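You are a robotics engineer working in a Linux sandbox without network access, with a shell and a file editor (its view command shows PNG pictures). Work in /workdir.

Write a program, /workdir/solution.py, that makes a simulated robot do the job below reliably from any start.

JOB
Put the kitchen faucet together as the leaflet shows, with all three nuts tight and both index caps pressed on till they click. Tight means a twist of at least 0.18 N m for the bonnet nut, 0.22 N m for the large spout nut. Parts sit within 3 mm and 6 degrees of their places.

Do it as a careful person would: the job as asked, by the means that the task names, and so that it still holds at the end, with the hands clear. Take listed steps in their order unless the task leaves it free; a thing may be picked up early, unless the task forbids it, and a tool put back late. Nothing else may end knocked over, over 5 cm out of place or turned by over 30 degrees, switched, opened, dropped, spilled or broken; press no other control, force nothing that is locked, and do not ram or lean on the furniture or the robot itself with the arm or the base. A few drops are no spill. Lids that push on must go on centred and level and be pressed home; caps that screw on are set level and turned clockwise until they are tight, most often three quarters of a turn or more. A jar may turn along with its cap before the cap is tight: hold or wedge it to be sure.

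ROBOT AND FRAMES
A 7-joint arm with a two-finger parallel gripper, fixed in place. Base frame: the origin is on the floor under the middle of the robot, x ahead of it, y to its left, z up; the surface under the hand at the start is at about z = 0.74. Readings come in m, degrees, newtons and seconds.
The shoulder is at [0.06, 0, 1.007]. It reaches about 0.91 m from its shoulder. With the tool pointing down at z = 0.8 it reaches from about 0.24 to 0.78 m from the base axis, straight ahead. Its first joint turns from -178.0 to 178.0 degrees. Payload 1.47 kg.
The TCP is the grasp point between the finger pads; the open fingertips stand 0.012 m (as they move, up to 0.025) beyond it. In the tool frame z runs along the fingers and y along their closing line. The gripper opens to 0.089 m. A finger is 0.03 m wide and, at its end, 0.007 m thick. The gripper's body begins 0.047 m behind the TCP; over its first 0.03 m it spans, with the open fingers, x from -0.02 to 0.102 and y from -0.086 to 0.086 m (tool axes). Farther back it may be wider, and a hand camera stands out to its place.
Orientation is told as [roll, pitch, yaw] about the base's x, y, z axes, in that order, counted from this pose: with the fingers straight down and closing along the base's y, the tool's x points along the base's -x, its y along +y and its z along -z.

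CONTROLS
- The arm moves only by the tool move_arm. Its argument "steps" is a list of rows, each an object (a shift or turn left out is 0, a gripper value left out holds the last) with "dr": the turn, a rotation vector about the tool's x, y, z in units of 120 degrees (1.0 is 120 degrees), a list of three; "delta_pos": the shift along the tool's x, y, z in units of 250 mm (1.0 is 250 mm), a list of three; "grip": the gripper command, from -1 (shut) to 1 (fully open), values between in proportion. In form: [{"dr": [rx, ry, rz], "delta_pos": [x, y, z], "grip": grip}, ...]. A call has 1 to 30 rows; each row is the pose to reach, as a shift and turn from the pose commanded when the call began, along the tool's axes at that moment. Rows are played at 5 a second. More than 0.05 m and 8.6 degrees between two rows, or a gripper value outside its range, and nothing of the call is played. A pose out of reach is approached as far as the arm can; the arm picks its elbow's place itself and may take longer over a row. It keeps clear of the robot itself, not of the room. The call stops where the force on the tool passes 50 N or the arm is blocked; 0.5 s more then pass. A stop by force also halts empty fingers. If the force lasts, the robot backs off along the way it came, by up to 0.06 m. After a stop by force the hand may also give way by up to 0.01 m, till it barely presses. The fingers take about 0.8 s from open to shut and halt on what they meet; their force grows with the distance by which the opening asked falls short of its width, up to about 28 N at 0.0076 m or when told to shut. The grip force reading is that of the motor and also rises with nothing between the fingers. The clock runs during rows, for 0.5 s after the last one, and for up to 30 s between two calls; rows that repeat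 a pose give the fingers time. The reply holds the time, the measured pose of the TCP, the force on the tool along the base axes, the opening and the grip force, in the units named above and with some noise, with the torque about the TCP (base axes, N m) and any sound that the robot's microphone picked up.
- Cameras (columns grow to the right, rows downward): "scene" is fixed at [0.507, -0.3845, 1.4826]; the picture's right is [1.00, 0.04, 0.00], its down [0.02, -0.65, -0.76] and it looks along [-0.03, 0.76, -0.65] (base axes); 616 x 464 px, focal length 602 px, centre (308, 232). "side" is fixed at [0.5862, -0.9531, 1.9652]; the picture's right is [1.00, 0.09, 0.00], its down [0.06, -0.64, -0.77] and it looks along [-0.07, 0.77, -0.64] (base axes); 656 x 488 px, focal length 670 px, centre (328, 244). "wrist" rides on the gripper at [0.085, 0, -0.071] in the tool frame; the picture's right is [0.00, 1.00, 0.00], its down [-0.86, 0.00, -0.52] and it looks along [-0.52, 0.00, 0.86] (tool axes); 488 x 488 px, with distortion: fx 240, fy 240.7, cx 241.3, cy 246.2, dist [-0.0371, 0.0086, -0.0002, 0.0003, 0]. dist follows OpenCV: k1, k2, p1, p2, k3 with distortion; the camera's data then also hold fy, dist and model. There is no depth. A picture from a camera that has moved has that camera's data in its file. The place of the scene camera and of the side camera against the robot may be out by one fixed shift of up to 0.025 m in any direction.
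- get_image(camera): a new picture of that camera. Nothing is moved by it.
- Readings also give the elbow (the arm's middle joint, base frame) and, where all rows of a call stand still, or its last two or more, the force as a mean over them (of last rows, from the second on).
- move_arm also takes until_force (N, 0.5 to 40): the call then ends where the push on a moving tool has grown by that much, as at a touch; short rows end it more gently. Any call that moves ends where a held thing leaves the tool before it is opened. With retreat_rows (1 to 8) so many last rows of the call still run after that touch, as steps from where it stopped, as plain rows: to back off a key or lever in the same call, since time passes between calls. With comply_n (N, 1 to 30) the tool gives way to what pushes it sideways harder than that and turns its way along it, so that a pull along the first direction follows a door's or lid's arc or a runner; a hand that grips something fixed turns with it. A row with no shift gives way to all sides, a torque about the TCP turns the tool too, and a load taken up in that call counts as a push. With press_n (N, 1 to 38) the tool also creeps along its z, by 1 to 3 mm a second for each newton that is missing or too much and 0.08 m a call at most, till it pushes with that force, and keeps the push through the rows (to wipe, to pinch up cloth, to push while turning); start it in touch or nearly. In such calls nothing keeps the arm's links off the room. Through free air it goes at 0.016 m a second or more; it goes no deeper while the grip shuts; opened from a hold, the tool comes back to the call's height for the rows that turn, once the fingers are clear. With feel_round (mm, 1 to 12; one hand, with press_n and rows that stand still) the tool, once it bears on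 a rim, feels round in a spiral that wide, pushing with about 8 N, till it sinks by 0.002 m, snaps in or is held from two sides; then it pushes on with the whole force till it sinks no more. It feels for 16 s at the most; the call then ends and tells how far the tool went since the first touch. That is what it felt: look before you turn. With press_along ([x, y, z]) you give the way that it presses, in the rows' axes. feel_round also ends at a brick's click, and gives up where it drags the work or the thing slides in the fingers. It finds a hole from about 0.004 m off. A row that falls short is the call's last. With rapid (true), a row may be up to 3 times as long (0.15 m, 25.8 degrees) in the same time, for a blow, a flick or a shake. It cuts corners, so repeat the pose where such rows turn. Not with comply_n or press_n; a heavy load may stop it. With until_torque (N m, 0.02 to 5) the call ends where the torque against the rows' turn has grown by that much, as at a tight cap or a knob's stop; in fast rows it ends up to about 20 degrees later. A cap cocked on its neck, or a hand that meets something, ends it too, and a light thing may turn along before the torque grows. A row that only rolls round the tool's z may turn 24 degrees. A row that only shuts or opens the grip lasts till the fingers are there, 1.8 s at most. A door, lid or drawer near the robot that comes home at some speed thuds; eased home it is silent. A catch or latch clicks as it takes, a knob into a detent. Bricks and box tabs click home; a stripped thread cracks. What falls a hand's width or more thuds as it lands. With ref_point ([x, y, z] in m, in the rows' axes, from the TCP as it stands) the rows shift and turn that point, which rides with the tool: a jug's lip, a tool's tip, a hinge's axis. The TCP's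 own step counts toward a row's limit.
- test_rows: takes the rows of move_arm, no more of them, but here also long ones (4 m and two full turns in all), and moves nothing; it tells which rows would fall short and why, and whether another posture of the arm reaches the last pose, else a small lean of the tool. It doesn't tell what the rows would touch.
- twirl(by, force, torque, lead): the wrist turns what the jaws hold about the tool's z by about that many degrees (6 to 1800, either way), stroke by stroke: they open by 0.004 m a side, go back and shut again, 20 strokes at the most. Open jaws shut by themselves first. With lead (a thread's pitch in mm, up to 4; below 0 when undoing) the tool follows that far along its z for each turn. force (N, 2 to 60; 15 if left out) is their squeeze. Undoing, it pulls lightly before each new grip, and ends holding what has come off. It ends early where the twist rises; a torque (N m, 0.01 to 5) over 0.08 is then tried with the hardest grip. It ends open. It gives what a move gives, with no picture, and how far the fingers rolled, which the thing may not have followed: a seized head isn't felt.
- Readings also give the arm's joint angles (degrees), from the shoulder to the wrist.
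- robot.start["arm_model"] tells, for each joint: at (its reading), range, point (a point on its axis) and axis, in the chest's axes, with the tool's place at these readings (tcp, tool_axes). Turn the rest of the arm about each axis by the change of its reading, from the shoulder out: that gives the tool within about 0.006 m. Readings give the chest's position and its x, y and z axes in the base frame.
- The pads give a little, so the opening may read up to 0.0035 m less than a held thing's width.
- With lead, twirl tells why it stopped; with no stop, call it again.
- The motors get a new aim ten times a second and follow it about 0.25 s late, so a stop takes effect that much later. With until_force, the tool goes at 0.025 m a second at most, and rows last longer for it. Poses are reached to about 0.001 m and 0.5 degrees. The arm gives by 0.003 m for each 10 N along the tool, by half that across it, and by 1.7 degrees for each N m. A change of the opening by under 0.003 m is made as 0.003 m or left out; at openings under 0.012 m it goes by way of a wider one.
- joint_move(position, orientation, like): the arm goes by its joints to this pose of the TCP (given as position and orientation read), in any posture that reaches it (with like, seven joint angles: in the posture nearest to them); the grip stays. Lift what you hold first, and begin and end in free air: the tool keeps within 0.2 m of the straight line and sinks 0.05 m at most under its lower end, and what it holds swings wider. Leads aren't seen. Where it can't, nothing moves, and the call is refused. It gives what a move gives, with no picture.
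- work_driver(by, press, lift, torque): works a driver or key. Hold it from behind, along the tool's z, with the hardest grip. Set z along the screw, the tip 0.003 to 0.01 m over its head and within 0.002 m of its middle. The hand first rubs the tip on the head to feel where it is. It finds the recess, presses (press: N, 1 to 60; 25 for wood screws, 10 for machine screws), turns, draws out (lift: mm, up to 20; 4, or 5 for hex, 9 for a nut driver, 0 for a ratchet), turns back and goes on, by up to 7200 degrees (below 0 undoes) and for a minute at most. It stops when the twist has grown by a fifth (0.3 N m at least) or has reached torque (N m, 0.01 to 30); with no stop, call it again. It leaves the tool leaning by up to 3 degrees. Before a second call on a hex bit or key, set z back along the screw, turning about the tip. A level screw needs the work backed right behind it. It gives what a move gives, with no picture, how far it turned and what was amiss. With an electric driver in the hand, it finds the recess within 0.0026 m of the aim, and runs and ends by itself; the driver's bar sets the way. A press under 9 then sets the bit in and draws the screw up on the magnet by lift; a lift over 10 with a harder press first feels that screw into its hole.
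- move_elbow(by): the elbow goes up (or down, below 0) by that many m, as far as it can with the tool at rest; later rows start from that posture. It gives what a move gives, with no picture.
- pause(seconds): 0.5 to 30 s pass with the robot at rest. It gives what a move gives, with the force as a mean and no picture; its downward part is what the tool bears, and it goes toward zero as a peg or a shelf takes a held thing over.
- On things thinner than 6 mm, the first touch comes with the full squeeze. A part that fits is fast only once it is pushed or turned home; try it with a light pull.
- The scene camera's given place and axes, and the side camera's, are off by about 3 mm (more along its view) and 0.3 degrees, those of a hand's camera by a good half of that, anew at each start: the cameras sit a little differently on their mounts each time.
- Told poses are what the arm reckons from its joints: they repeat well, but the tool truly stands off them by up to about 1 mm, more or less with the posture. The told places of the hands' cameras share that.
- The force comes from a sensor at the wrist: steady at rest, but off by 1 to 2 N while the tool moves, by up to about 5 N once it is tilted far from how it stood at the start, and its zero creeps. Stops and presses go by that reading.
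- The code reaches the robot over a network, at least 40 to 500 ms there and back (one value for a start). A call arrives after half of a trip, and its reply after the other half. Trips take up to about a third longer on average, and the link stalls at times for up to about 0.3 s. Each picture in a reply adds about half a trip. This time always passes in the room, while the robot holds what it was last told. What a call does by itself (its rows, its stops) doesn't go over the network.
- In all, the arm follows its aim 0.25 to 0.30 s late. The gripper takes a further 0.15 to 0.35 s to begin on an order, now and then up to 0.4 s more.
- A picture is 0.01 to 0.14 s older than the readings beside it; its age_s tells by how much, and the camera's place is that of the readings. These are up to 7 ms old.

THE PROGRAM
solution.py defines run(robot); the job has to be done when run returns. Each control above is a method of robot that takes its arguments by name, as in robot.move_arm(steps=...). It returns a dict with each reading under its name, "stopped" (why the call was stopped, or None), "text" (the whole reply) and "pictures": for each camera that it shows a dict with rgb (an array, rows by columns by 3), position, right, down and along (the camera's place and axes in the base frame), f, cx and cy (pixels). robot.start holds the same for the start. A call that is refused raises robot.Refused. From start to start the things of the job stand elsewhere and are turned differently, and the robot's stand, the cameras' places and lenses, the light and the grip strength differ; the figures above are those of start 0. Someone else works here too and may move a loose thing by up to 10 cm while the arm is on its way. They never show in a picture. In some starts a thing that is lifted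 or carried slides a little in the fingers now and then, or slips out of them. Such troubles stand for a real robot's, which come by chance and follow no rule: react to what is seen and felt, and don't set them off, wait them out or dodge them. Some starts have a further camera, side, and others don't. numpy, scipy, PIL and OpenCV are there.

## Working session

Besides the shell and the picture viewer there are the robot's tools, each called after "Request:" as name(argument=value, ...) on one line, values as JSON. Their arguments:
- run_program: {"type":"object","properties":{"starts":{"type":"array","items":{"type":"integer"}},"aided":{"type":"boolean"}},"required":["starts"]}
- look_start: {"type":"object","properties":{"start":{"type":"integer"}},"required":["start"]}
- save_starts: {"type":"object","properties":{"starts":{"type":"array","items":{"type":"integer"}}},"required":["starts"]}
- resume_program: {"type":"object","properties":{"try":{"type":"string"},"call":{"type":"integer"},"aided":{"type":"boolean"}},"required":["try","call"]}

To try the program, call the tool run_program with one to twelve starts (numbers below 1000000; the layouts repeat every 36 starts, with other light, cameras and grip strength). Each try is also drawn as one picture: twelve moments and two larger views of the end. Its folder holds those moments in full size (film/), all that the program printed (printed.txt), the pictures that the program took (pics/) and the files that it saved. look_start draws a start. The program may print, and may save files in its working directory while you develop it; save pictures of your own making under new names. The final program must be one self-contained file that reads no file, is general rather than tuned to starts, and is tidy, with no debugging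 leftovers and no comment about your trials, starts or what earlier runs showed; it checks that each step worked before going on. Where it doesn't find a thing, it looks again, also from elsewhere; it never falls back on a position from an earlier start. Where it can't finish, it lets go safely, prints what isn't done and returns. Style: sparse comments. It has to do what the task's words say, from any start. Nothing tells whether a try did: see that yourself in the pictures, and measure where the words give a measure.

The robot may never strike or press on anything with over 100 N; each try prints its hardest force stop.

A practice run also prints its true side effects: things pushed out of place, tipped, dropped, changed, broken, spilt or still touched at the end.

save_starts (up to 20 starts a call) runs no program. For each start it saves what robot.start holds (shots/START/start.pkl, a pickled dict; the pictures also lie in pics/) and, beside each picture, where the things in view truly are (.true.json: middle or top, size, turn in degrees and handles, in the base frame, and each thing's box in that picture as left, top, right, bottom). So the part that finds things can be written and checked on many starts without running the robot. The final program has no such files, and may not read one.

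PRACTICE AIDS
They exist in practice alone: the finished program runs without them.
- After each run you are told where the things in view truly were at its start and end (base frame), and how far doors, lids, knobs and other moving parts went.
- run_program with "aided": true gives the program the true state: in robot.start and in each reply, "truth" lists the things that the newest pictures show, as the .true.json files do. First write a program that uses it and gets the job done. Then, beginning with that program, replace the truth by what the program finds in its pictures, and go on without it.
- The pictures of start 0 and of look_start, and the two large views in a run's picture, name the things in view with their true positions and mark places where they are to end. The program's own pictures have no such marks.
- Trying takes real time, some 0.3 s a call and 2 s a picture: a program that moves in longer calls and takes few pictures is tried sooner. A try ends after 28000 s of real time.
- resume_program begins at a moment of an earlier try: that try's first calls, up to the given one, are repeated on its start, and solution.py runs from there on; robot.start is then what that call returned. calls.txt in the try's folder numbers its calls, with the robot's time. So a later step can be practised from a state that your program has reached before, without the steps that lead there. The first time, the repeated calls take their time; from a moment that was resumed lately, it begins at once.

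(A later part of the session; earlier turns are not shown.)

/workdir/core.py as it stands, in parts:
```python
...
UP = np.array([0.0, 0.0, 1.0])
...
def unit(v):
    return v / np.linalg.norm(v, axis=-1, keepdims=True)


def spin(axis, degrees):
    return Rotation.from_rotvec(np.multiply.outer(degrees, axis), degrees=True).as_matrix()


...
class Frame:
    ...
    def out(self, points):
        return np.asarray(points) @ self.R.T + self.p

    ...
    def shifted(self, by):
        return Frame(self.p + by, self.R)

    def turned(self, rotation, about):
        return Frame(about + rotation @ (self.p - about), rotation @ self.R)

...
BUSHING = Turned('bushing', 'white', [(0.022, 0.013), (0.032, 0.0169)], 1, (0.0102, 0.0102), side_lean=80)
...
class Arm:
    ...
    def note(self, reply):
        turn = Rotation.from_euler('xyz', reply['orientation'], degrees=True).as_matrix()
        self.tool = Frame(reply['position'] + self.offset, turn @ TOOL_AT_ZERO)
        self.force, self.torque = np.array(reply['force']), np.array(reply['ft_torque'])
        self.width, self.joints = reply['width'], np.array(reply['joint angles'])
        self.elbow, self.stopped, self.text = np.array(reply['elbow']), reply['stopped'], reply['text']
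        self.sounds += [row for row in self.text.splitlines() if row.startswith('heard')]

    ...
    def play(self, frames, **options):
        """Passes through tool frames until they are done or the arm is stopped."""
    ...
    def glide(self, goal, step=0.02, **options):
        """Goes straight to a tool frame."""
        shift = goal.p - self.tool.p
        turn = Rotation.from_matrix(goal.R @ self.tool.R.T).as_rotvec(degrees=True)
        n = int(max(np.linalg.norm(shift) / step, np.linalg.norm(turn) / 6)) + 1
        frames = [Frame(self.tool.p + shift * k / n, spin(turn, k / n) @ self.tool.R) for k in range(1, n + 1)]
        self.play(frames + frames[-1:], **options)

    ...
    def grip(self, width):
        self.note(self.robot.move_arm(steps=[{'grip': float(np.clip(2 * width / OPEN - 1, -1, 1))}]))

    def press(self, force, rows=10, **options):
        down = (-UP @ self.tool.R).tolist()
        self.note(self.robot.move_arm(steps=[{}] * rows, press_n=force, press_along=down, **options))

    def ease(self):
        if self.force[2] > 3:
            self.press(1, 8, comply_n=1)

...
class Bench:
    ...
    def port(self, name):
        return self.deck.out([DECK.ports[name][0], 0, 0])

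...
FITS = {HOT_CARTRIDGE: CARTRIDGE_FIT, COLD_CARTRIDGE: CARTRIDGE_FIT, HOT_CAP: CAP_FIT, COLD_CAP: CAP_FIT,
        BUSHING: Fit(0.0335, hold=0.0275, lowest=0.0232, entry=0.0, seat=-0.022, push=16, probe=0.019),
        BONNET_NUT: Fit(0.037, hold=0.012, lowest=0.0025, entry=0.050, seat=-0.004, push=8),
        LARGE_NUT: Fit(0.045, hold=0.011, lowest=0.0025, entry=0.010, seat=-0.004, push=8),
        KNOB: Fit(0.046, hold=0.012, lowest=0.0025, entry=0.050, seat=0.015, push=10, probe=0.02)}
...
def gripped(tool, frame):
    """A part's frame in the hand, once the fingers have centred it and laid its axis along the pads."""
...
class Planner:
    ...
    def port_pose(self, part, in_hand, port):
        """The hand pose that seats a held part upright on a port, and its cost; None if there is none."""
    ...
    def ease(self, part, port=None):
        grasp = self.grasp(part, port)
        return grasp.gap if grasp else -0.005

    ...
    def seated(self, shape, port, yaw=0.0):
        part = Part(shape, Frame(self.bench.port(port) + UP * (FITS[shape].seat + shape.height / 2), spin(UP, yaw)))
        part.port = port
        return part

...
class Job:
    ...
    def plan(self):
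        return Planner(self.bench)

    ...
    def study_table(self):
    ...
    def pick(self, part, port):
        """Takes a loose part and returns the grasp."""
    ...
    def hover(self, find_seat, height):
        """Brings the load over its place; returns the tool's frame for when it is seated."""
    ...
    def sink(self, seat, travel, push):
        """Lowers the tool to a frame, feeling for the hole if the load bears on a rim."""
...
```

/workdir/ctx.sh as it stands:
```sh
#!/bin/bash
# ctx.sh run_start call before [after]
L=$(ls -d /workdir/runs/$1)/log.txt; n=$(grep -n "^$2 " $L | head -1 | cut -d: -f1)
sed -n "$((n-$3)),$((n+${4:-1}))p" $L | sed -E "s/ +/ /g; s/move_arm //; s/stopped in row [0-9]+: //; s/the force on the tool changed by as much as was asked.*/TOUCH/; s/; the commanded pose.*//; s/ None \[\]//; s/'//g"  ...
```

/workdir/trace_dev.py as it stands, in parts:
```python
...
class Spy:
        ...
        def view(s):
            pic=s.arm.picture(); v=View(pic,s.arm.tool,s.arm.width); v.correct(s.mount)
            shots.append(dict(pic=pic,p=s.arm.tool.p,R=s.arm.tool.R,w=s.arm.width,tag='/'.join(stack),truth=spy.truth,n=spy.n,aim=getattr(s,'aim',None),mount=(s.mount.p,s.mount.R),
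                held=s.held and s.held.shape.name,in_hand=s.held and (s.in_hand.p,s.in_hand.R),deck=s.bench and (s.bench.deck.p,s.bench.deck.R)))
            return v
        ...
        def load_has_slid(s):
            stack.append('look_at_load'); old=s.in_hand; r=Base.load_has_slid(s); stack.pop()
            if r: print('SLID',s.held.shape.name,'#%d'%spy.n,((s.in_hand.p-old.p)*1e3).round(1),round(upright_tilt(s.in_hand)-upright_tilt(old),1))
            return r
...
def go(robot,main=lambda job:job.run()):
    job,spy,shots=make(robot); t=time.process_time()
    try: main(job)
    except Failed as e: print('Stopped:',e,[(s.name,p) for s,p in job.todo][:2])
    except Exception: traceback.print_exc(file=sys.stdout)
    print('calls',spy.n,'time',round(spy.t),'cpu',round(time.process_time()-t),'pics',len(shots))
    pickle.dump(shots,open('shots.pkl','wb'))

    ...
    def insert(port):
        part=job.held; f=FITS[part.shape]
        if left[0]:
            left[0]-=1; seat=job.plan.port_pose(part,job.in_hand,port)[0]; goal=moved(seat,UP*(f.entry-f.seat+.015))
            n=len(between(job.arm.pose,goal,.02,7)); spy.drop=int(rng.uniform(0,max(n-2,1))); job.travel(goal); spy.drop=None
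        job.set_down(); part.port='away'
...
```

```bash
cd /workdir && ./ctx.sh 028_start208 146 40 3 | cut -c1-170
```

```text
 > insert middle #107 t194
108 7 {} t195.6 [0.5499 0.3339 0.9093] [ 0.1 1. -82.5] F [-0.1 -0.2 -0.1] T [ 0.04 -0.02 0. ] w 0.034
109 11 {} t198.6 [0.6481 0.2941 0.8818] [ 0. 0.2 -153.6] F [-0.2 0. -0.1] T [ 0. -0.04 -0.01] w 0.034
110 get_image {camera: wrist}
 > sink #110 t199
111 2 {until_force: 6} t199.9 [0.6475 0.294 0.8703] [ 0. 0.2 -153.6] F [ 0.3 0. -0.1] T [0.01 0.04 0. ] w 0.034
112 3 {until_force: 2.5} t201.1 [0.6485 0.2942 0.8661] [ 0. 0.4 -153.6] F [ 2. 0.4 -0.6] T [ 0.11 -0.04 0. ] w 0.034 TOUCH
113 2 {until_force: 6} t202.1 [0.6478 0.293 0.8707] [ 0. -0.1 -153.1] F [ 0. 0.2 -0.1] T [-0.01 -0.01 0. ] w 0.034
114 3 {until_force: 2.5} t203.2 [0.6484 0.2931 0.8665] [ 0. -0.1 -153.1] F [-0.3 -0.1 0.5] T [ 0.01 -0.01 0. ] w 0.034 TOUCH
115 2 {until_force: 6} t204.2 [0.6487 0.2943 0.8702] [ 0. 0.4 -153.6] F [0.1 0. 0. ] T [0.02 0.02 0. ] w 0.034
116 3 {until_force: 2.5} t205.4 [0.6486 0.2955 0.8667] [ 0. 0.4 -153.6] F [ 0. -0.2 0.8] T [0.01 0.01 0. ] w 0.034 TOUCH
117 2 {until_force: 6} t206.3 [0.647 0.2938 0.8704] [ 0. 0. -153.6] F [ 0.3 0. -0.2] T [0.01 0.05 0. ] w 0.034
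118 3 {until_force: 2.5} t207.5 [0.6471 0.2941 0.8661] [ -0.1 0. -153.6] F [0. 0.3 0.7] T [-0.01 0. 0. ] w 0.034 TOUCH
119 2 {until_force: 6} t208.5 [0.6469 0.2937 0.8709] [ 0. 0. -153.6] F [0.1 0. 0. ] T [0.02 0.02 0. ] w 0.034
120 3 {until_force: 2.5} t209.6 [0.647 0.2939 0.8662] [ 0. 0.1 -153.6] F [0.1 0.3 0.8] T [-0.02 -0.02 0. ] w 0.034 TOUCH
121 2 {until_force: 6} t210.6 [0.6466 0.2924 0.8704] [ 0. 0.5 -153.5] F [0.3 0.1 0.3] T [0. 0.05 0. ] w 0.034
122 3 {until_force: 2.5} t211.8 [0.6471 0.2931 0.8657] [ 0. 0.5 -153.5] F [ 0. -0.1 0.2] T [ 0.02 0.01 -0.01] w 0.034 TOUCH
123 2 {until_force: 6} t212.8 [0.6486 0.2922 0.8706] [ 0. -0.1 -153.5] F [ 0.2 -0.3 0.1] T [0.06 0.03 0. ] w 0.034
124 3 {until_force: 2.5} t214.0 [0.6485 0.2926 0.8661] [ 0. -0.1 -153.5] F [ 0.1 -0.5 0.5] T [0.07 0.04 0. ] w 0.034 TOUCH
125 2 {until_force: 6} t215.0 [0.6497 0.293 0.8705] [ 0. 0.4 -153.5] F [ 0.2 -0.1 0.2] T [0.01 0.03 0. ] w 0.034
126 3 {until_force: 2.5} t216.2 [0.6498 0.2941 0.8655] [ 0. 0.4 -153.5] F [ 0. -0.1 0.9] T [0.02 0. 0. ] w 0.034 TOUCH
127 2 {until_force: 6} t217.2 [0.6494 0.2941 0.8704] [ 0. 0.4 -153.5] F [ 0. -0.1 0. ] T [0.02 0. 0. ] w 0.034
128 3 {until_force: 2.5} t218.4 [0.6494 0.2952 0.8656] [ 0. 0.4 -153.5] F [ 0.3 -0.5 0.4] T [0.06 0.03 0. ] w 0.034 TOUCH
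129 2 {until_force: 6} t219.4 [0.6486 0.2951 0.8706] [ 0. 0. -153.5] F [ 0.2 -0.1 -0.2] T [ 0.03 0.02 -0.01] w 0.034
130 3 {until_force: 2.5} t220.5 [0.6482 0.2961 0.8661] [ 0. -0.1 -153.5] F [0.2 0.2 0.8] T [ 0. -0.04 -0.01] w 0.034 TOUCH
131 2 {until_force: 6} t221.5 [0.6465 0.2953 0.871 ] [ 0. 0.4 -153.5] F [ 0.2 -0.1 0.2] T [0.02 0.02 0. ] w 0.034
132 3 {until_force: 2.5} t222.7 [0.6469 0.2953 0.8656] [ 0. 0.4 -153.5] F [ 0.2 -0.3 0.7] T [0.03 0.03 0. ] w 0.034 TOUCH
133 2 {until_force: 6} t223.7 [0.6453 0.2946 0.8703] [ 0. 0.3 -153.5] F [ 0.3 -0.4 -0.2] T [ 0.07 0.05 -0.01] w 0.034
134 3 {until_force: 2.5} t224.9 [0.6457 0.2944 0.8656] [ 0.1 0.4 -153.5] F [ 0.5 -0.2 0.2] T [ 0.02 0.04 -0.01] w 0.034 TOUCH
135 2 {until_force: 6} t225.9 [0.6468 0.2927 0.8703] [ 0. -0.1 -153.5] F [ 0. -0.2 0.2] T [0.06 0. 0. ] w 0.034
136 3 {until_force: 2.5} t227.1 [0.6456 0.2928 0.8652] [ 0. -0.1 -153.5] F [-0.2 -0.1 0.4] T [ 0.03 0. -0.01] w 0.0336 TOUCH
137 2 {until_force: 6} t228.2 [0.6466 0.2919 0.8701] [ 0. 0.3 -153. ] F [-0.1 -0.1 0. ] T [ 0.03 -0.01 0. ] w 0.0336
138 3 {until_force: 2.5} t229.3 [0.6468 0.2924 0.8652] [ 0. 0.4 -153.5] F [0. 0.1 0.7] T [0.01 0.04 0. ] w 0.0336 TOUCH
139 2 {until_force: 6} t230.4 [0.6484 0.2915 0.8708] [ 0. 0. -153.5] F [0.2 0.1 0.1] T [-0.01 0.02 -0.01] w 0.0336
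140 3 {until_force: 2.5} t231.5 [0.6487 0.2912 0.8657] [ 0. -0.1 -153.5] F [-0.3 0. 0.9] T [-0.01 -0.01 0. ] w 0.0336 TOUCH
141 2 {until_force: 6} t232.5 [0.6489 0.2924 0.8706] [ 0. 0.4 -153.5] F [0.3 0.2 0. ] T [-0.02 0.05 0.01] w 0.0336
142 3 {until_force: 2.5} t233.7 [0.6491 0.293 0.8649] [ 0. 0.4 -153.5] F [0. 0.4 0.6] T [0.04 0.03 0. ] w 0.0336 TOUCH
143 2 {until_force: 6} t234.7 [0.648 0.293 0.8713] [ 0. 0.4 -153.5] F [ 0.2 -0.1 -0.3] T [ 0.03 0.04 -0.01] w 0.0336
144 3 {until_force: 2.5} t236.0 [0.6483 0.2938 0.8643] [ 0. 0.5 -153.5] F [0.1 0.9 0.7] T [-0.02 0. -0.01] w 0.0336 TOUCH
145 10 {press_n: 16, feel_round: 3} t253.2 [0.6496 0.2963 0.8627] [ 1.1 0.4 -154.2] F [ 2.7 -7.5 8.4] T [-0.26 -0.07 0.08] w 0.0336
146 20 {press_n: 16, comply_n: 1.5} t257.8 [0.6576 0.296 0.8556] [ -3.4 2.2 -153.1] F [ 0. -3.5 15.6] T [-0.02 0.07 -0.05] w 0.0328
 ! sink the bushing slid off its place
 > recover #146 t258
 > free_hand #146 t258
```

```bash
cd /workdir && cat > t67.py <<'E'
import re,sys,glob,numpy as np
np.set_printoptions(suppress=True,linewidth=220,precision=1)
def rows(L):
    for l in L:
        m=re.match(r'(\d+) move_arm (\d+) (\{.*?\}) t[\d.]+ \[(.*?)\] \[(.*?)\] F \[(.*?)\] T \[(.*?)\] w ([\d.]+) (.*)',l)
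        if m: yield int(m[1]),m[3],np.array(m[4].split(),float),np.array(m[5].split(),float),np.array(m[6].split(),float),np.array(m[7].split(),float),float(m[8]),m[9]
for d in sorted(glob.glob(sys.argv[1])):
    L=open(d+'/log.txt').read().splitlines(); name=None
    for i,l in enumerate(L):
        if 'take ' in l and '>' not in l: name=l.split()[1]; tilt=l.split('tilt')[1].split()[0]
        if '> sink' in l and name=='bushing':
            j=next(k for k in range(i+1,len(L)) if '>' in L[k] or '!' in L[k]); R=list(rows(L[i:j])); end=R[-1][2]
            print(d[5:],'tilt',tilt,'FAIL' if '!' in L[j] else '','n',len(R),' '.join('(%.1f %.1f z%.0f%s)'%(*((r[2]-end)*1e3),'' if 'until' in r[1] else 'f' if 'feel' in r[1] else 'p') for r in R if ': 6' not in r[1])[:400])
E
python3 t67.py 'runs/02[568]_*'
```

```text
Traceback (most recent call last):
  File "/workdir/t67.py", line 8, in <module>
    L=open(d+'/log.txt').read().splitlines(); name=None
      ~~~~^^^^^^^^^^^^^^
FileNotFoundError: [Errno 2] No such file or directory: 'runs/026_start200/log.txt'
```

```bash
cd /workdir && sed -i "s|for d in sorted(glob.glob(sys.argv\[1\])):|for d in sorted(x[:-8] for x in glob.glob(sys.argv[1]+'/log.txt')):|" t67.py && python3 t67.py 'runs/02[0-8]_*' | cut -c1-330
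```

```text
028_start202 tilt 0  n 35 (0.9 -0.3 z24) (1.0 -0.4 z24) (0.6 0.6 z23) (-0.6 1.0 z23) (-1.5 -0.3 z23) (-0.5 -1.1 z23) (0.2 -1.9 z23) (2.5 0.7 z23) (1.6 0.6 z23) (0.8 1.4 z23) (-1.3 1.8 z22) (-2.4 0.6 z23) (-1.9 -1.5 z22) (-1.4 -1.9 z22) (0.3 -2.5 z22) (2.0 -1.5 z23) (-0.3 -0.3 z10) (0.0 0.0 z0f)
028_start203 tilt 0  n 35 (0.5 0.8 z24) (1.6 1.3 z23) (0.7 2.5 z23) (-0.4 2.8 z23) (-1.5 1.2 z23) (-0.7 -0.1 z23) (0.8 0.7 z23) (2.6 1.6 z23) (2.1 2.3 z23) (-0.2 3.9 z23) (-1.0 2.7 z22) (-1.7 2.1 z22) (-1.3 1.3 z22) (-1.4 -0.4 z22) (0.7 -1.1 z22) (1.3 -0.5 z22) (0.0 1.4 z20) (0.0 0.0 z0f)
028_start204 tilt 0  n 2 (0.0 0.0 z0)
028_start205 tilt 0  n 17 (1.3 -0.2 z23) (1.5 -1.3 z23) (1.7 -0.2 z23) (0.0 0.5 z23) (-1.2 -0.6 z23) (0.2 -1.8 z22) (1.6 -1.4 z23) (1.5 -1.3 z13) (0.0 0.0 z0f)
028_start206 tilt 0  n 19 (0.6 0.2 z23) (1.4 -0.5 z23) (0.7 0.6 z23) (0.2 1.2 z23) (-0.7 -0.9 z23) (-0.1 -1.1 z23) (0.6 -1.9 z23) (2.5 -0.1 z23) (1.6 0.8 z11) (0.0 0.0 z0f)
028_start207 tilt 0 FAIL n 46 (-4.1 -0.6 z9) (-2.1 -1.5 z9) (-4.0 0.4 z10) (-3.9 -0.3 z9) (-5.1 -0.5 z9) (-4.9 -2.6 z9) (-2.7 -2.2 z9) (-1.8 -0.8 z9) (-3.0 0.6 z9) (-3.0 0.8 z9) (-4.4 0.7 z9) (-6.2 0.1 z9) (-6.0 -1.5 z9) (-5.9 -2.8 z8) (-2.7 -3.5 z9) (-2.5 -1.9 z9) (-3.7 -1.2 z7) (-3.1 -1.2 z6f) (0.0 2.4 z3p) (-0.3 1.0 z2f) (-0.
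028_start207 tilt 0  n 35 (-0.1 1.6 z24) (1.0 1.5 z23) (1.3 2.1 z24) (-0.7 2.4 z23) (-1.3 1.7 z23) (-0.9 -0.6 z23) (0.4 0.6 z23) (3.2 1.5 z23) (0.9 2.3 z23) (0.2 3.8 z23) (-0.5 2.9 z23) (-2.2 2.0 z23) (-2.1 0.7 z22) (-0.8 -0.1 z23) (-0.2 -1.4 z22) (2.5 -0.2 z23) (-0.1 1.9 z22) (0.0 0.0 z0f)
028_start208 tilt 0 FAIL n 36 (-9.1 -1.8 z10) (-9.2 -2.9 z11) (-9.0 -0.5 z11) (-10.5 -1.9 z10) (-10.6 -2.1 z11) (-10.5 -2.9 z10) (-9.1 -3.4 z10) (-7.8 -1.9 z10) (-8.2 -0.8 z10) (-9.4 0.1 z10) (-10.7 -0.7 z10) (-11.9 -1.6 z10) (-12.0 -3.2 z10) (-10.8 -3.6 z10) (-8.9 -4.8 z10) (-8.5 -3.0 z9) (-9.3 -2.2 z9) (-8.0 0.3 z7f) (0.0 0.0 
028_start208 tilt 0  n 2 (0.0 0.0 z0)
028_start209 tilt 0  n 4 (-0.4 -0.2 z21) (0.0 0.0 z0)
028_start210 tilt 0  n 2 (0.0 0.0 z0)
028_start211 tilt 0  n 36 (-0.5 0.9 z24) (0.5 -0.2 z24) (0.7 1.1 z24) (-1.9 1.0 z24) (-1.3 0.0 z23) (-0.7 -0.4 z23) (-0.1 -0.5 z23) (0.6 0.4 z22) (1.6 1.3 z24) (-0.8 2.0 z23) (-1.4 2.7 z24) (-2.5 0.4 z23) (-3.1 -0.6 z23) (-1.8 -1.3 z23) (-0.2 -2.0 z23) (1.6 0.6 z21) (3.4 1.5 z19f) (3.5 1.5 z14p) (2.0 1.4 z10f) (0.0 0.0 z0p)
028_start212 tilt 0  n 2 (0.0 0.0 z0)
028_start213 tilt 0  n 4 (-0.5 -0.4 z22) (0.0 0.0 z0)
```

```bash
cd /workdir && cat >> trace_dev.py <<'E'

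def bush(job):
    """insert the bushing many times with different strategies"""
    spy=job.robot; rng=np.random.default_rng(int(abs(spy.start['pictures']['scene']['position'][0])*1e6)); job.study_table(); B=job.bench; arm=job.arm
    part=[p for p in B.parts if p.shape is BUSHING][0]; f=FITS[BUSHING]; travel=f.entry-f.seat
    job.pick(part,'middle'); seat=job.hover(lambda:job.plan.port_pose(part,job.in_hand,'middle')[0],travel+.015); foot0=B.port('middle')
    def st(): return '(%.1f %.1f z%.1f F%.0f,%.0f,%.0f)'%(*((arm.tool.p-seat.p)@seat.R[:,:2]*1e3),(arm.tool.p[2]-seat.p[2])*1e3,*(arm.force@seat.R*[1,1,-1]))
    def rows(frames,**o):
        arm.play(frames,**o)
    for k in range(24):
        a=rng.uniform(0,6.28); off=np.r_[np.cos(a),np.sin(a),0]*rng.uniform(.0005,.002); S=seat.shifted(off); foot=foot0+off; up=S.shifted(UP*travel); out=[]
        kind='ABCD'[k%4]
        side=S.R[:,1] if kind!='B' else unit(S.R[:,0]*[1,1,0]); ax=np.cross(UP,side); th=11
        if kind=='C':
            arm.glide(up.shifted(UP*.004)); arm.glide(up.shifted(-UP*.003),.001,until_force=1.5); out.append(st())
            arm.press(3,feel_round=3); out.append(st()+str(bool(arm.stopped)))
        else:
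            sl=up.turned(spin(ax,th),foot)
            arm.glide(sl.shifted(-.003*side+UP*.007)); arm.glide(sl.shifted(-.003*side-UP*.001),.001,until_force=1.5); out.append(st())
            if kind=='D':
                d=unit(side*.6-UP); arm.note(spy.move_arm(steps=[{}]*12,press_n=4,press_along=(d@arm.tool.R).tolist(),comply_n=1)); out.append(st())
            else:
                arm.glide(arm.tool.shifted(.006*side),.0005,until_force=2,comply_n=1); out.append(st())
            t0=arm.tool; edge=foot+.013*side
            d=unit(side*.3-UP)
            rows([t0.turned(spin(ax,-th*j/11),edge) for j in list(range(1,12))+[11]*3],press_n=4,press_along=(d@arm.tool.R).tolist(),comply_n=1); out.append(st())
        arm.press(8,15,comply_n=1.5); out.append(st())
        ok=arm.tool.p[2]-seat.p[2]<.002; job.view(); T=[t for t in spy.truth if 'bushing' in t['name']]
        print(kind,(off@seat.R[:,:2]*1e3).round(1),'ok' if ok else 'MISS',*out,T and T[0]['tilt'],'w%.1f'%(arm.width*1e3))
        if not ok:
            arm.glide(arm.tool.shifted(UP*.01),comply_n=1.5); job.load_has_slid()
            try: job.sink(job.hover(lambda:job.plan.port_pose(part,job.in_hand,'middle')[0],travel+.015),travel,f.push)
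            except Failed as e: print(e); break
        arm.ease(); arm.grip(arm.width+.012); arm.glide(seat); arm.glide(seat); arm.grip(0); job.in_hand=gripped(arm.tool,job.plan.seated(BUSHING,'middle').frame)
        arm.glide(arm.tool.shifted(UP*(travel+.01)),.005,comply_n=1)
        if arm.width<.02: print('lost'); break
E
cat > solution.py <<'E'
import sys; sys.path.insert(0,'/workdir')
import trace_dev
def run(robot):
    trace_dev.go(robot,trace_dev.bush)
E
```

```text
(no output)
```

Request:
run_program(starts=[207,208], aided=true)

```text
start 207: the program ran to its end; ended at 115 s after 71 calls; force stops 0; side effects: faucet bush is still touched; picture: runs/029_start207/film.png
truly, at the start (base frame, m): hot cartridge middle [0.457, 0.404, 0.777], turned -78.0 degrees; faucet knob middle [0.291, 0.675, 0.752], turned -83.0 degrees; cold cartridge middle [0.412, 0.484, 0.777], turned -47.0 degrees; faucet knob middle [0.731, 0.295, 0.752], turned -110.0 degrees; spout bushing middle [0.553, 0.362, 0.756], turned -51.0 degrees; gooseneck spout middle [0.745, 0.207, 0.852], turned -45.0 degrees; bonnet nut middle [0.314, 0.48, 0.752], turned -61.0 degrees; hot index cap middle [0.407, 0.428, 0.747], turned -167.0 degrees; bonnet nut middle [0.494, 0.321, 0.752], turned 173.0 degrees; cold index cap middle [0.585, 0.19, 0.747], turned 39.0 degrees; large spout nut middle [0.55, 0.276, 0.751], turned -138.0 degrees
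truly, at the end (base frame, m): hot cartridge middle [0.457, 0.404, 0.777], turned -78.0 degrees; faucet knob middle [0.291, 0.675, 0.752], turned -83.0 degrees; cold cartridge middle [0.412, 0.484, 0.777], turned -47.0 degrees; faucet knob middle [0.731, 0.295, 0.752], turned -110.0 degrees; spout bushing middle [0.577, 0.436, 0.836], turned -59.0 degrees; gooseneck spout middle [0.745, 0.207, 0.852], turned -45.0 degrees; bonnet nut middle [0.314, 0.48, 0.752], turned -61.0 degrees; hot index cap middle [0.407, 0.428, 0.747], turned -167.0 degrees; bonnet nut middle [0.494, 0.321, 0.752], turned 173.0 degrees; cold index cap middle [0.585, 0.19, 0.747], turned 39.0 degrees; large spout nut middle [0.55, 0.276, 0.751], turned -138.0 degrees; faucet leaflet middle [0.712, 0.539, 0.873], turned -42.0 degrees; vise jaw middle [0.832, 0.795, 0.909], slid to 0.0 (shut 0.0, open 0.033)
truly, parts that move: vise jaw slides from 0 (shut) to 33 (open) mm: 0 at the start, 0 to 0 on the way, 0 at the end
height -0.9 -> 0.8178
A [ 0.1 -0.6] ok (0.3 5.9 z20.9 F-0,0,-0) (0.5 10.0 z21.1 F-0,-1,0) (-0.3 1.2 z10.0 F1,-3,1) (-0.4 0.8 z0.2 F0,-1,8) 0 w33.7
B [ 0.9 -0.1] MISS (3.8 -0.1 z27.2 F0,0,0) (3.8 -0.2 z27.3 F-0,0,0) (3.2 -0.0 z20.7 F-0,0,0) (5.9 0.2 z19.2 F2,0,7) 9 w33.7
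the arm fell short
calls 71 time 115 cpu 11 pics 20

start 208: the program ran to its end; ended at 444 s after 245 calls; force stops 0; side effects: none; picture: runs/029_start208/film.png
truly, at the start (base frame, m): hot cartridge middle [0.534, 0.159, 0.777], turned -147.0 degrees; faucet knob middle [0.559, 0.091, 0.752], turned 142.0 degrees; cold cartridge middle [0.5, 0.22, 0.777], turned 92.0 degrees; faucet knob middle [0.671, 0.046, 0.752], turned 160.0 degrees; spout bushing middle [0.441, 0.403, 0.756], turned -174.0 degrees; gooseneck spout middle [0.816, 0.066, 0.852], turned -45.0 degrees; bonnet nut middle [0.388, 0.3, 0.752], turned 68.0 degrees; hot index cap middle [0.288, 0.398, 0.747], turned -43.0 degrees; bonnet nut middle [0.76, 0.091, 0.752], turned 61.0 degrees; cold index cap middle [0.478, 0.324, 0.747], turned 131.0 degrees; large spout nut middle [0.621, 0.137, 0.751], turned 105.0 degrees; faucet leaflet middle [0.778, 0.405, 0.873], turned -42.0 degrees
truly, at the end (base frame, m): hot cartridge middle [0.534, 0.159, 0.777], turned -147.0 degrees; faucet knob middle [0.559, 0.091, 0.752], turned 142.0 degrees; cold cartridge middle [0.5, 0.22, 0.777], turned 92.0 degrees; faucet knob middle [0.671, 0.046, 0.752], turned 160.0 degrees; spout bushing middle [0.647, 0.293, 0.812], turned 63.0 degrees; gooseneck spout middle [0.816, 0.066, 0.852], turned -45.0 degrees; bonnet nut middle [0.388, 0.3, 0.752], turned 68.0 degrees; hot index cap middle [0.288, 0.398, 0.747], turned -43.0 degrees; bonnet nut middle [0.76, 0.091, 0.752], turned 61.0 degrees; cold index cap middle [0.478, 0.324, 0.747], turned 131.0 degrees; large spout nut middle [0.621, 0.137, 0.751], turned 105.0 degrees; faucet leaflet middle [0.778, 0.405, 0.873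], turned -42.0 degrees; vise jaw middle [0.902, 0.653, 0.909], slid to 0.0 (shut 0.0, open 0.033)
truly, parts that move: vise jaw slides from 0 (shut) to 33 (open) mm: 0 at the start, 0 to 0 on the way, 0 at the end
height -0.2 -> 0.8187
A [-0.5  1. ] ok (0.1 6.6 z20.4 F0,0,0) (0.2 8.7 z20.4 F1,-1,0) (0.2 0.7 z9.9 F0,-4,2) (0.5 0.3 z-0.0 F-1,-0,9) 0 w34.0
B [-0.1 -1.1] MISS (6.2 -1.1 z22.2 F-0,0,0) (8.9 -0.4 z22.4 F-1,0,-0) (2.4 0.1 z14.9 F-3,1,3) (2.0 0.0 z14.3 F0,0,7) 7 w33.6
SLID bushing #78 [-2.1  0.   1. ] 6.0
C [-1.1 -0.6] ok (-0.3 -0.9 z22.7 F-0,-0,-0) (-0.6 -0.2 z0.3 F1,-0,1)True (0.6 -0.3 z-0.1 F-1,0,8) 0 w33.6
D [0.3 1.5] ok (0.1 8.2 z20.3 F0,0,0) (0.7 8.6 z16.0 F-1,-2,3) (0.7 1.0 z7.8 F1,-4,1) (1.1 0.3 z-0.3 F-1,-1,9) 0 w33.6
A [0.7 0.5] ok (0.5 6.7 z20.7 F0,0,0) (0.6 8.8 z20.5 F-0,-0,0) (-0.5 1.1 z12.7 F1,-3,1) (0.3 0.3 z-0.2 F0,-0,7) 0 w33.6
B [-1.3  0.1] MISS (5.3 0.4 z21.1 F-0,0,0) (8.9 0.1 z20.8 F-1,-1,-0) (8.0 0.1 z17.0 F-3,0,1) (7.7 0.1 z16.1 F-0,1,7) 12 w33.6
C [ 0.9 -0.1] ok (0.8 -0.5 z22.1 F-0,0,0) (0.0 0.2 z0.1 F0,-0,0)True (0.2 0.1 z-0.0 F1,-0,7) 0 w32.8
D [ 0.2 -1.7] ok (0.5 4.4 z21.3 F0,0,0) (-0.6 8.9 z16.2 F-0,0,0) (0.4 1.2 z5.0 F0,-3,1) (0.9 0.8 z0.3 F-1,-1,8) 0 w32.4
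A [-0.4 -0.7] ok (-0.1 5.5 z21.4 F0,0,1) (0.3 9.4 z20.8 F1,-1,1) (0.8 0.9 z11.3 F1,-4,2) (1.3 0.7 z-0.1 F-1,-1,8) 0 w32.4
B [ 0.4 -0.9] ok (6.5 -1.4 z21.7 F0,-0,0) (9.1 -0.7 z21.8 F-0,-0,-0) (7.8 -0.3 z15.4 F-6,2,2) (5.1 0.3 z1.7 F-3,0,6) 6 w32.4
C [-1.5  1. ] ok (-1.4 1.1 z21.6 F0,0,0) (-0.4 0.6 z-0.4 F0,-0,0)True (-0.3 0.6 z-0.4 F-2,-0,9) 0 w32.4
D [-0.3  0.7] ok (-0.4 6.2 z21.2 F0,0,0) (0.3 8.5 z12.2 F1,-3,2) (0.5 1.3 z4.4 F1,-4,1) (0.7 0.7 z0.2 F1,-1,7) 0 w32.4
A [-0.3 -0.5] ok (0.4 5.7 z21.7 F1,-0,1) (0.2 9.7 z21.8 F1,-1,0) (1.3 1.0 z12.1 F0,-4,1) (1.8 0.9 z0.4 F-0,-1,7) 0 w32.4
B [ 0.2 -1. ] ok (6.5 -1.3 z20.4 F-0,0,-0) (9.2 -0.8 z20.4 F0,0,-0) (1.7 -0.4 z9.4 F-3,0,0) (1.4 -0.3 z-0.5 F-1,1,8) 0 w32.4
lost
calls 245 time 444 cpu 14 pics 38
```

```bash
cd /workdir && sed -i "s/kind='ABCD'\[k%4\]/kind='ACD'[k%3]/; s/rng.uniform(.0005,.002); S=/rng.uniform(.001,.0026); S=/" trace_dev.py && python3 - <<'E'
s=open('/workdir/trace_dev.py').read()
s=s.replace("""print(kind,(off@seat.R[:,:2]*1e3).round(1),'ok' if ok else 'MISS',*out,T""","""print(kind,(off@seat.R[:,:2]*1e3).round(1),'ok' if ok else 'MISS',*([] if ok else out),T""")
s=s.replace("""        if arm.width<.02: print('lost'); break
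""","""        if arm.width<.02:
            arm.grip(.046); arm.glide(seat); arm.glide(seat); arm.grip(0); arm.glide(arm.tool.shifted(UP*(travel+.01)),.005,comply_n=1)
        if arm.width<.02: print('lost'); break
""")
open('/workdir/trace_dev.py','w').write(s)
E
cat solution.py; tail -12 runs/029_start208/log.txt | cut -c1-220
```

```text
import sys; sys.path.insert(0,'/workdir')
import trace_dev
def run(robot):
    trace_dev.go(robot,trace_dev.bush)
234 move_arm 3 {} t423.4 [0.6518 0.2968 0.8721] [   0.3  -11.5 -153.3] F [ 0.2  0.7 -0.3] T [-0.11  0.04  0.01] w 0.0324 None []
235 move_arm 9 {'until_force': 1.5} t425.8 [0.6519 0.2971 0.8651] [  -0.2  -11.4 -153.2] F [-0.2 -0.4 -0.1] T [ 0.05 -0.04 -0.02] w 0.0324 None []
236 move_arm 13 {'until_force': 2, 'comply_n': 1} t428.1 [0.6545 0.2979 0.8651] [  -0.2  -11.3 -153.3] F [ 0.   0.  -0.3] T [ 0.    0.   -0.02] w 0.0324 None ['out of reach, approached as far as the arm can: row 9 (row 9
237 move_arm 14 {'press_n': 4, 'comply_n': 1} t431.6 [0.6479 0.2941 0.8541] [   0.    -0.5 -153.6] F [-2.3 -1.4  0.4] T [0.01 0.08 0.  ] w 0.0324 None []
238 move_arm 15 {'press_n': 8, 'comply_n': 1.5} t435.1 [0.6476 0.2939 0.8442] [  -0.2    0.1 -153.6] F [-0.4 -1.2  8.4] T [ 0.11  0.19 -0.01] w 0.0324 None []
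239 get_image {'camera': 'wrist'}
240 move_arm 8 {'press_n': 1, 'comply_n': 1} t437.4 [0.646  0.2924 0.8442] [   0.     0.1 -153.6] F [0.5 0.4 1. ] T [ 0.    0.06 -0.01] w 0.0324 None []
241 move_arm 1 {} t438.6 [0.6459 0.2923 0.8441] [   0.     0.1 -153.6] F [0.2 0.1 0.2] T [-0.02  0.03 -0.01] w 0.0444 None []
242 move_arm 2 {} t439.6 [0.6467 0.2941 0.8451] [   0.    -0.4 -153.6] F [ 0.3 -0.3  0.4] T [ 0.05  0.03 -0.01] w 0.0444 None []
243 move_arm 2 {} t440.6 [0.647  0.2928 0.8441] [   0.    -0.4 -153.6] F [ 0.1  0.2 -0.1] T [-0.01  0.02 -0.01] w 0.0444 None []
244 move_arm 1 {} t442.6 [0.647  0.2928 0.8442] [   0.    -0.4 -153.4] F [ 0.4 -0.1  0.4] T [ 0.01  0.06 -0.01] w 0.0324 None []
245 move_arm 8 {'comply_n': 1} t444.0 [0.6469 0.2928 0.8581] [   0.    -0.4 -153.4] F [0.  0.3 0.1] T [-0.03  0.   -0.02] w 0.0 stopped in row 5: the held thing left the tool; the commanded pose is now the measured one [
```

Request:
run_program(starts=[207,208,202,211], aided=true)

```text
start 207: the program ran to its end; ended at 220 s after 119 calls; force stops 0; side effects: faucet bush is still touched; picture: runs/030_start207/film.png
truly, at the start (base frame, m): hot cartridge middle [0.457, 0.404, 0.777], turned -78.0 degrees; faucet knob middle [0.291, 0.675, 0.752], turned -83.0 degrees; cold cartridge middle [0.412, 0.484, 0.777], turned -47.0 degrees; faucet knob middle [0.731, 0.295, 0.752], turned -110.0 degrees; spout bushing middle [0.553, 0.362, 0.756], turned -51.0 degrees; gooseneck spout middle [0.745, 0.207, 0.852], turned -45.0 degrees; bonnet nut middle [0.314, 0.48, 0.752], turned -61.0 degrees; hot index cap middle [0.407, 0.428, 0.747], turned -167.0 degrees; bonnet nut middle [0.494, 0.321, 0.752], turned 173.0 degrees; cold index cap middle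 [0.585, 0.19, 0.747], turned 39.0 degrees; large spout nut middle [0.55, 0.276, 0.751], turned -138.0 degrees
truly, at the end (base frame, m): hot cartridge middle [0.457, 0.404, 0.777], turned -78.0 degrees; faucet knob middle [0.291, 0.675, 0.752], turned -83.0 degrees; cold cartridge middle [0.412, 0.484, 0.777], turned -47.0 degrees; faucet knob middle [0.731, 0.295, 0.752], turned -110.0 degrees; spout bushing middle [0.579, 0.438, 0.83], turned -61.0 degrees; gooseneck spout middle [0.745, 0.207, 0.852], turned -45.0 degrees; bonnet nut middle [0.314, 0.48, 0.752], turned -61.0 degrees; hot index cap middle [0.407, 0.428, 0.747], turned -167.0 degrees; bonnet nut middle [0.494, 0.321, 0.752], turned 173.0 degrees; cold index cap middle [0.585, 0.19, 0.747], turned 39.0 degrees; large spout nut middle [0.55, 0.276, 0.751], turned -138.0 degrees; faucet leaflet middle [0.712, 0.539, 0.873], turned -42.0 degrees; vise jaw middle [0.832, 0.795, 0.909], slid to 0.0 (shut 0.0, open 0.033)
truly, parts that move: vise jaw slides from 0 (shut) to 33 (open) mm: 0 at the start, 0 to 0 on the way, 0 at the end
height -0.9 -> 0.8178
A [ 0.1 -1.2] ok 0 w33.7
C [ 1.4 -0.2] ok 0 w33.7
D [-2.1 -0.8] MISS (-1.9 6.0 z22.5 F0,0,1) (-1.0 6.6 z22.0 F1,-2,3) (-0.4 -0.6 z21.9 F-0,-1,4) (-0.1 -0.2 z21.8 F-1,-2,8) 1 w33.7
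the bushing slid off its place [#119 sink]
calls 119 time 220 cpu 13 pics 22

start 208: the program ran to its end; ended at 690 s after 335 calls; force stops 0; side effects: faucet bush is still touched; picture: runs/030_start208/film.png
truly, at the start (base frame, m): hot cartridge middle [0.534, 0.159, 0.777], turned -147.0 degrees; faucet knob middle [0.559, 0.091, 0.752], turned 142.0 degrees; cold cartridge middle [0.5, 0.22, 0.777], turned 92.0 degrees; faucet knob middle [0.671, 0.046, 0.752], turned 160.0 degrees; spout bushing middle [0.441, 0.403, 0.756], turned -174.0 degrees; gooseneck spout middle [0.816, 0.066, 0.852], turned -45.0 degrees; bonnet nut middle [0.388, 0.3, 0.752], turned 68.0 degrees; hot index cap middle [0.288, 0.398, 0.747], turned -43.0 degrees; bonnet nut middle [0.76, 0.091, 0.752], turned 61.0 degrees; cold index cap middle [0.478, 0.324, 0.747], turned 131.0 degrees; large spout nut middle [0.621, 0.137, 0.751], turned 105.0 degrees; faucet leaflet middle [0.778, 0.405, 0.873], turned -42.0 degrees
truly, at the end (base frame, m): hot cartridge middle [0.534, 0.159, 0.777], turned -147.0 degrees; faucet knob middle [0.559, 0.091, 0.752], turned 142.0 degrees; cold cartridge middle [0.5, 0.22, 0.777], turned 92.0 degrees; faucet knob middle [0.671, 0.046, 0.752], turned 160.0 degrees; spout bushing middle [0.646, 0.294, 0.845], turned 63.0 degrees; gooseneck spout middle [0.816, 0.066, 0.852], turned -45.0 degrees; bonnet nut middle [0.388, 0.3, 0.752], turned 68.0 degrees; hot index cap middle [0.288, 0.398, 0.747], turned -43.0 degrees; bonnet nut middle [0.76, 0.091, 0.752], turned 61.0 degrees; cold index cap middle [0.478, 0.324, 0.747], turned 131.0 degrees; large spout nut middle [0.621, 0.137, 0.751], turned 105.0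 degrees; faucet leaflet middle [0.778, 0.405, 0.873], turned -42.0 degrees; vise jaw middle [0.902, 0.653, 0.909], slid to 0.0 (shut 0.0, open 0.033)
truly, parts that move: vise jaw slides from 0 (shut) to 33 (open) mm: 0 at the start, 0 to 0 on the way, 0 at the end
height -0.2 -> 0.8188
A [-0.8  1.5] ok 0 w33.6
C [-0.2 -1.7] ok 1 w32.4
D [-1.6 -0.8] ok 0 w32.4
A [0.4 2.1] ok 0 w32.4
C [1.1 0.9] ok 0 w32.4
D [-1.9  0.2] ok 0 w32.4
A [ 1.5 -0.2] ok 0 w32.4
C [ 0.3 -2.3] ok 0 w32.4
D [-0.6 -1.1] ok 0 w32.4
A [ 0.6 -1.4] ok 0 w32.4
C [-2.   1.3] ok 0 w32.4
D [-0.5  1.1] ok 0 w32.4
A [-0.5 -0.9] ok 0 w32.4
C [ 0.3 -1.5] ok 0 w32.4
D [-0.4  1.3] ok 0 w32.4
A [1.4 1. ] ok 0 w32.4
C [-0.1  1.8] ok 0 w32.4
D [-0.8  1.2] ok 1 w32.4
A [ 2.2 -0.2] ok 1 w32.4
C [2.2 0.3] ok 0 w32.4
D [-0.3  2.5] ok 0 w32.4
A [-0.3  1.3] ok 0 w32.4
C [ 0.7 -0.7] ok 0 w32.4
D [1.2 0.5] ok 0 w32.4
calls 335 time 690 cpu 16 pics 43

start 202: the program ran to its end; ended at 741 s after 398 calls; force stops 0; side effects: faucet bush is still touched; picture: runs/030_start202/film.png
truly, at the start (base frame, m): hot cartridge middle [0.233, 0.675, 0.777], turned 117.0 degrees; faucet knob middle [0.097, 0.591, 0.752], turned 71.0 degrees; cold cartridge middle [0.217, 0.485, 0.777], turned 115.0 degrees; faucet knob middle [0.624, 0.434, 0.752], turned -65.0 degrees; spout bushing middle [0.421, 0.391, 0.756], turned 8.0 degrees; gooseneck spout middle [0.73, 0.474, 0.852], turned 0.0 degrees; bonnet nut middle [0.262, 0.374, 0.752], turned -80.0 degrees; hot index cap middle [0.346, 0.393, 0.747], turned 18.0 degrees; bonnet nut middle [0.501, 0.344, 0.752], turned 94.0 degrees; cold index cap middle [0.686, 0.447, 0.747], turned 1.0 degrees; large spout nut middle [0.514, 0.436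, 0.751], turned -93.0 degrees
truly, at the end (base frame, m): hot cartridge middle [0.233, 0.675, 0.777], turned 117.0 degrees; faucet knob middle [0.097, 0.591, 0.752], turned 71.0 degrees; cold cartridge middle [0.217, 0.485, 0.777], turned 115.0 degrees; faucet knob middle [0.624, 0.434, 0.752], turned -65.0 degrees; spout bushing middle [0.449, 0.515, 0.844], turned 16.0 degrees; gooseneck spout middle [0.73, 0.474, 0.852], turned 0.0 degrees; bonnet nut middle [0.262, 0.374, 0.752], turned -80.0 degrees; hot index cap middle [0.346, 0.393, 0.747], turned 18.0 degrees; bonnet nut middle [0.501, 0.344, 0.752], turned 94.0 degrees; cold index cap middle [0.686, 0.447, 0.747], turned 1.0 degrees; large spout nut middle [0.514, 0.436, 0.751], turned -93.0 degrees; faucet leaflet middle [0.486, 0.683, 0.873], turned 2.0 degrees; vise jaw middle [0.376, 0.95, 0.909], slid to 0.0 (shut 0.0, open 0.033)
truly, parts that move: vise jaw slides from 0 (shut) to 33 (open) mm: 0 at the start, 0 to 0 on the way, 0 at the end; vise crank turns from 0 (shut) to 1980 (open) degrees: 0 at the start, 0 to 0 on the way, 0 at the end
height -0.7 -> 0.8180
A [0.4 2.5] ok 0 w33.2
C [-1.7 -1.5] ok 0 w32.8
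D [ 1.3 -1.5] ok 0 w32.4
A [-1.5 -1. ] MISS (-1.1 5.1 z22.1 F1,-0,1) (-0.9 9.5 z23.0 F0,-1,2) (-0.4 0.6 z22.1 F1,-2,3) (0.7 0.4 z21.8 F1,-1,8) 1 w32.4
C [ 1.  -0.5] ok 0 w32.4
D [1.5 1.5] ok 1 w32.4
A [-0.5  2.5] ok 0 w32.4
C [ 0.9 -1.8] ok 0 w32.4
D [1.5 1. ] ok 0 w32.4
A [ 0.5 -1.4] ok 0 w32.4
C [-1.6  0.4] ok 0 w32.4
D [-0.8 -0.9] ok 0 w32.4
A [ 2. -0.] MISS (2.7 6.4 z22.4 F-0,-0,1) (1.6 7.6 z22.4 F-1,-1,0) (0.6 -0.4 z22.5 F-0,-1,4) (0.5 -0.2 z22.4 F-0,-1,8) 1 w32.4
C [-0.2  1.1] ok 0 w32.4
D [-0.4 -1.3] ok 0 w32.4
A [-2.  -0.3] ok 0 w32.4
C [1.2 0.2] ok 0 w32.4
D [1.4 0.3] ok 0 w32.4
A [ 2.  -1.6] MISS (1.9 4.3 z21.9 F-1,-0,1) (1.5 9.8 z21.5 F-0,-0,0) (2.3 4.5 z17.6 F0,-1,4) (2.5 4.6 z17.5 F0,-1,7) 0 w32.4
C [-1.7 -1.1] ok 0 w32.4
D [-0.7 -1.2] ok 0 w32.4
A [-0.8  1.7] ok 0 w32.4
C [-0.2 -1.5] ok 1 w32.4
D [-1.3 -1.2] MISS (-1.4 4.4 z20.9 F1,-1,1) (-0.3 8.0 z19.3 F1,-1,3) (-0.1 0.1 z21.3 F0,-2,4) (-0.3 0.3 z21.2 F-0,-1,7) 1 w32.4
calls 398 time 741 cpu 17 pics 51

start 211: the program ran to its end; ended at 699 s after 380 calls; force stops 0; side effects: faucet bush is still touched; picture: runs/030_start211/film.png
truly, at the start (base frame, m): hot cartridge middle [0.462, 0.285, 0.777], turned 11.0 degrees; faucet knob middle [0.314, 0.537, 0.752], turned 95.0 degrees; cold cartridge middle [0.376, 0.472, 0.777], turned 72.0 degrees; faucet knob middle [0.728, 0.053, 0.752], turned 76.0 degrees; spout bushing middle [0.465, 0.44, 0.756], turned -93.0 degrees; gooseneck spout middle [0.816, 0.137, 0.852], turned -45.0 degrees; bonnet nut middle [0.409, 0.389, 0.752], turned -157.0 degrees; hot index cap middle [0.491, 0.505, 0.747], turned -22.0 degrees; bonnet nut middle [0.653, 0.176, 0.752], turned 121.0 degrees; cold index cap middle [0.768, 0.149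, 0.747], turned -129.0 degrees; large spout nut middle [0.521, 0.341, 0.751], turned -156.0 degrees
truly, at the end (base frame, m): hot cartridge middle [0.462, 0.285, 0.777], turned 11.0 degrees; faucet knob middle [0.314, 0.537, 0.752], turned 95.0 degrees; cold cartridge middle [0.376, 0.472, 0.777], turned 72.0 degrees; faucet knob middle [0.728, 0.053, 0.752], turned 76.0 degrees; spout bushing middle [0.646, 0.364, 0.844], turned -112.0 degrees; gooseneck spout middle [0.816, 0.137, 0.852], turned -45.0 degrees; bonnet nut middle [0.409, 0.389, 0.752], turned -157.0 degrees; hot index cap middle [0.491, 0.505, 0.747], turned -22.0 degrees; bonnet nut middle [0.653, 0.176, 0.752], turned 121.0 degrees; cold index cap middle [0.768, 0.149, 0.747], turned -129.0 degrees; large spout nut middle [0.521, 0.341, 0.751], turned -156.0 degrees; faucet leaflet middle [0.761, 0.491, 0.873], turned -43.0 degrees; vise jaw middle [0.902, 0.724, 0.909], slid to 0.0 (shut 0.0, open 0.033)
truly, parts that move: vise jaw slides from 0 (shut) to 33 (open) mm: 0 at the start, 0 to 0 on the way, 0 at the end
height -0.1 -> 0.8186
A [-1.5  1.3] ok 0 w33.2
C [-2.4 -0.8] ok 0 w32.8
D [0.8 0.7] ok 0 w32.3
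A [ 0.2 -1.5] ok 0 w32.3
C [-2.3  0.2] ok 0 w32.3
D [ 0.3 -1.1] MISS (-0.5 5.0 z22.1 F0,-0,1) (-0.1 6.3 z21.7 F1,-1,3) (-1.0 -1.5 z22.7 F0,-1,4) (-1.1 -1.6 z22.7 F0,-0,9) 0 w32.3
A [2.1 0.6] ok 0 w32.3
C [-0.6 -1.7] ok 0 w32.3
D [-1.9 -0.4] MISS (-1.4 5.8 z22.2 F0,-0,1) (-1.1 6.5 z22.2 F0,-1,3) (-1.6 -1.1 z22.7 F0,-1,4) (-1.4 -1.0 z22.6 F-1,-1,8) 0 w32.3
A [ 1.8 -1.2] ok 0 w32.3
C [-2.4  0.7] ok 1 w32.3
D [-1.3  0.4] ok 0 w32.3
A [-1.9  0.8] ok 0 w32.3
C [ 1.5 -1.9] ok 0 w32.3
D [-2.5  0.3] MISS (-2.2 6.4 z22.2 F0,-0,1) (-2.0 7.0 z22.2 F-0,-1,4) (-1.6 -0.2 z21.6 F-1,-1,4) (-1.7 -0.4 z21.7 F-1,-0,9) 0 w32.3
A [-1.8 -0. ] ok 0 w32.3
C [ 1.1 -0.3] ok 0 w32.3
D [-0.5 -1.6] MISS (-0.2 4.7 z21.4 F-0,0,1) (0.6 6.0 z21.3 F-1,-1,4) (0.5 -1.1 z21.9 F0,-1,4) (0.7 -1.1 z21.9 F-1,-0,8) 1 w32.3
A [2.3 1.3] MISS (1.8 7.7 z21.4 F-0,0,1) (1.8 9.8 z21.6 F-1,0,0) (0.7 0.8 z22.0 F0,-1,4) (0.6 0.8 z21.9 F-2,-1,8) 2 w32.3
C [ 0.1 -1.7] ok 0 w32.3
D [-0.8  1.4] MISS (-0.9 7.3 z21.7 F0,0,1) (-0.8 8.2 z21.7 F0,-1,4) (-0.8 0.4 z21.4 F0,-1,4) (-0.8 0.6 z21.4 F1,-0,7) 0 w32.3
A [1.1 2.1] ok 0 w32.3
C [0.5 0.9] ok 0 w32.3
D [-1.3 -0.2] ok 0 w32.3
calls 380 time 699 cpu 18 pics 55
```

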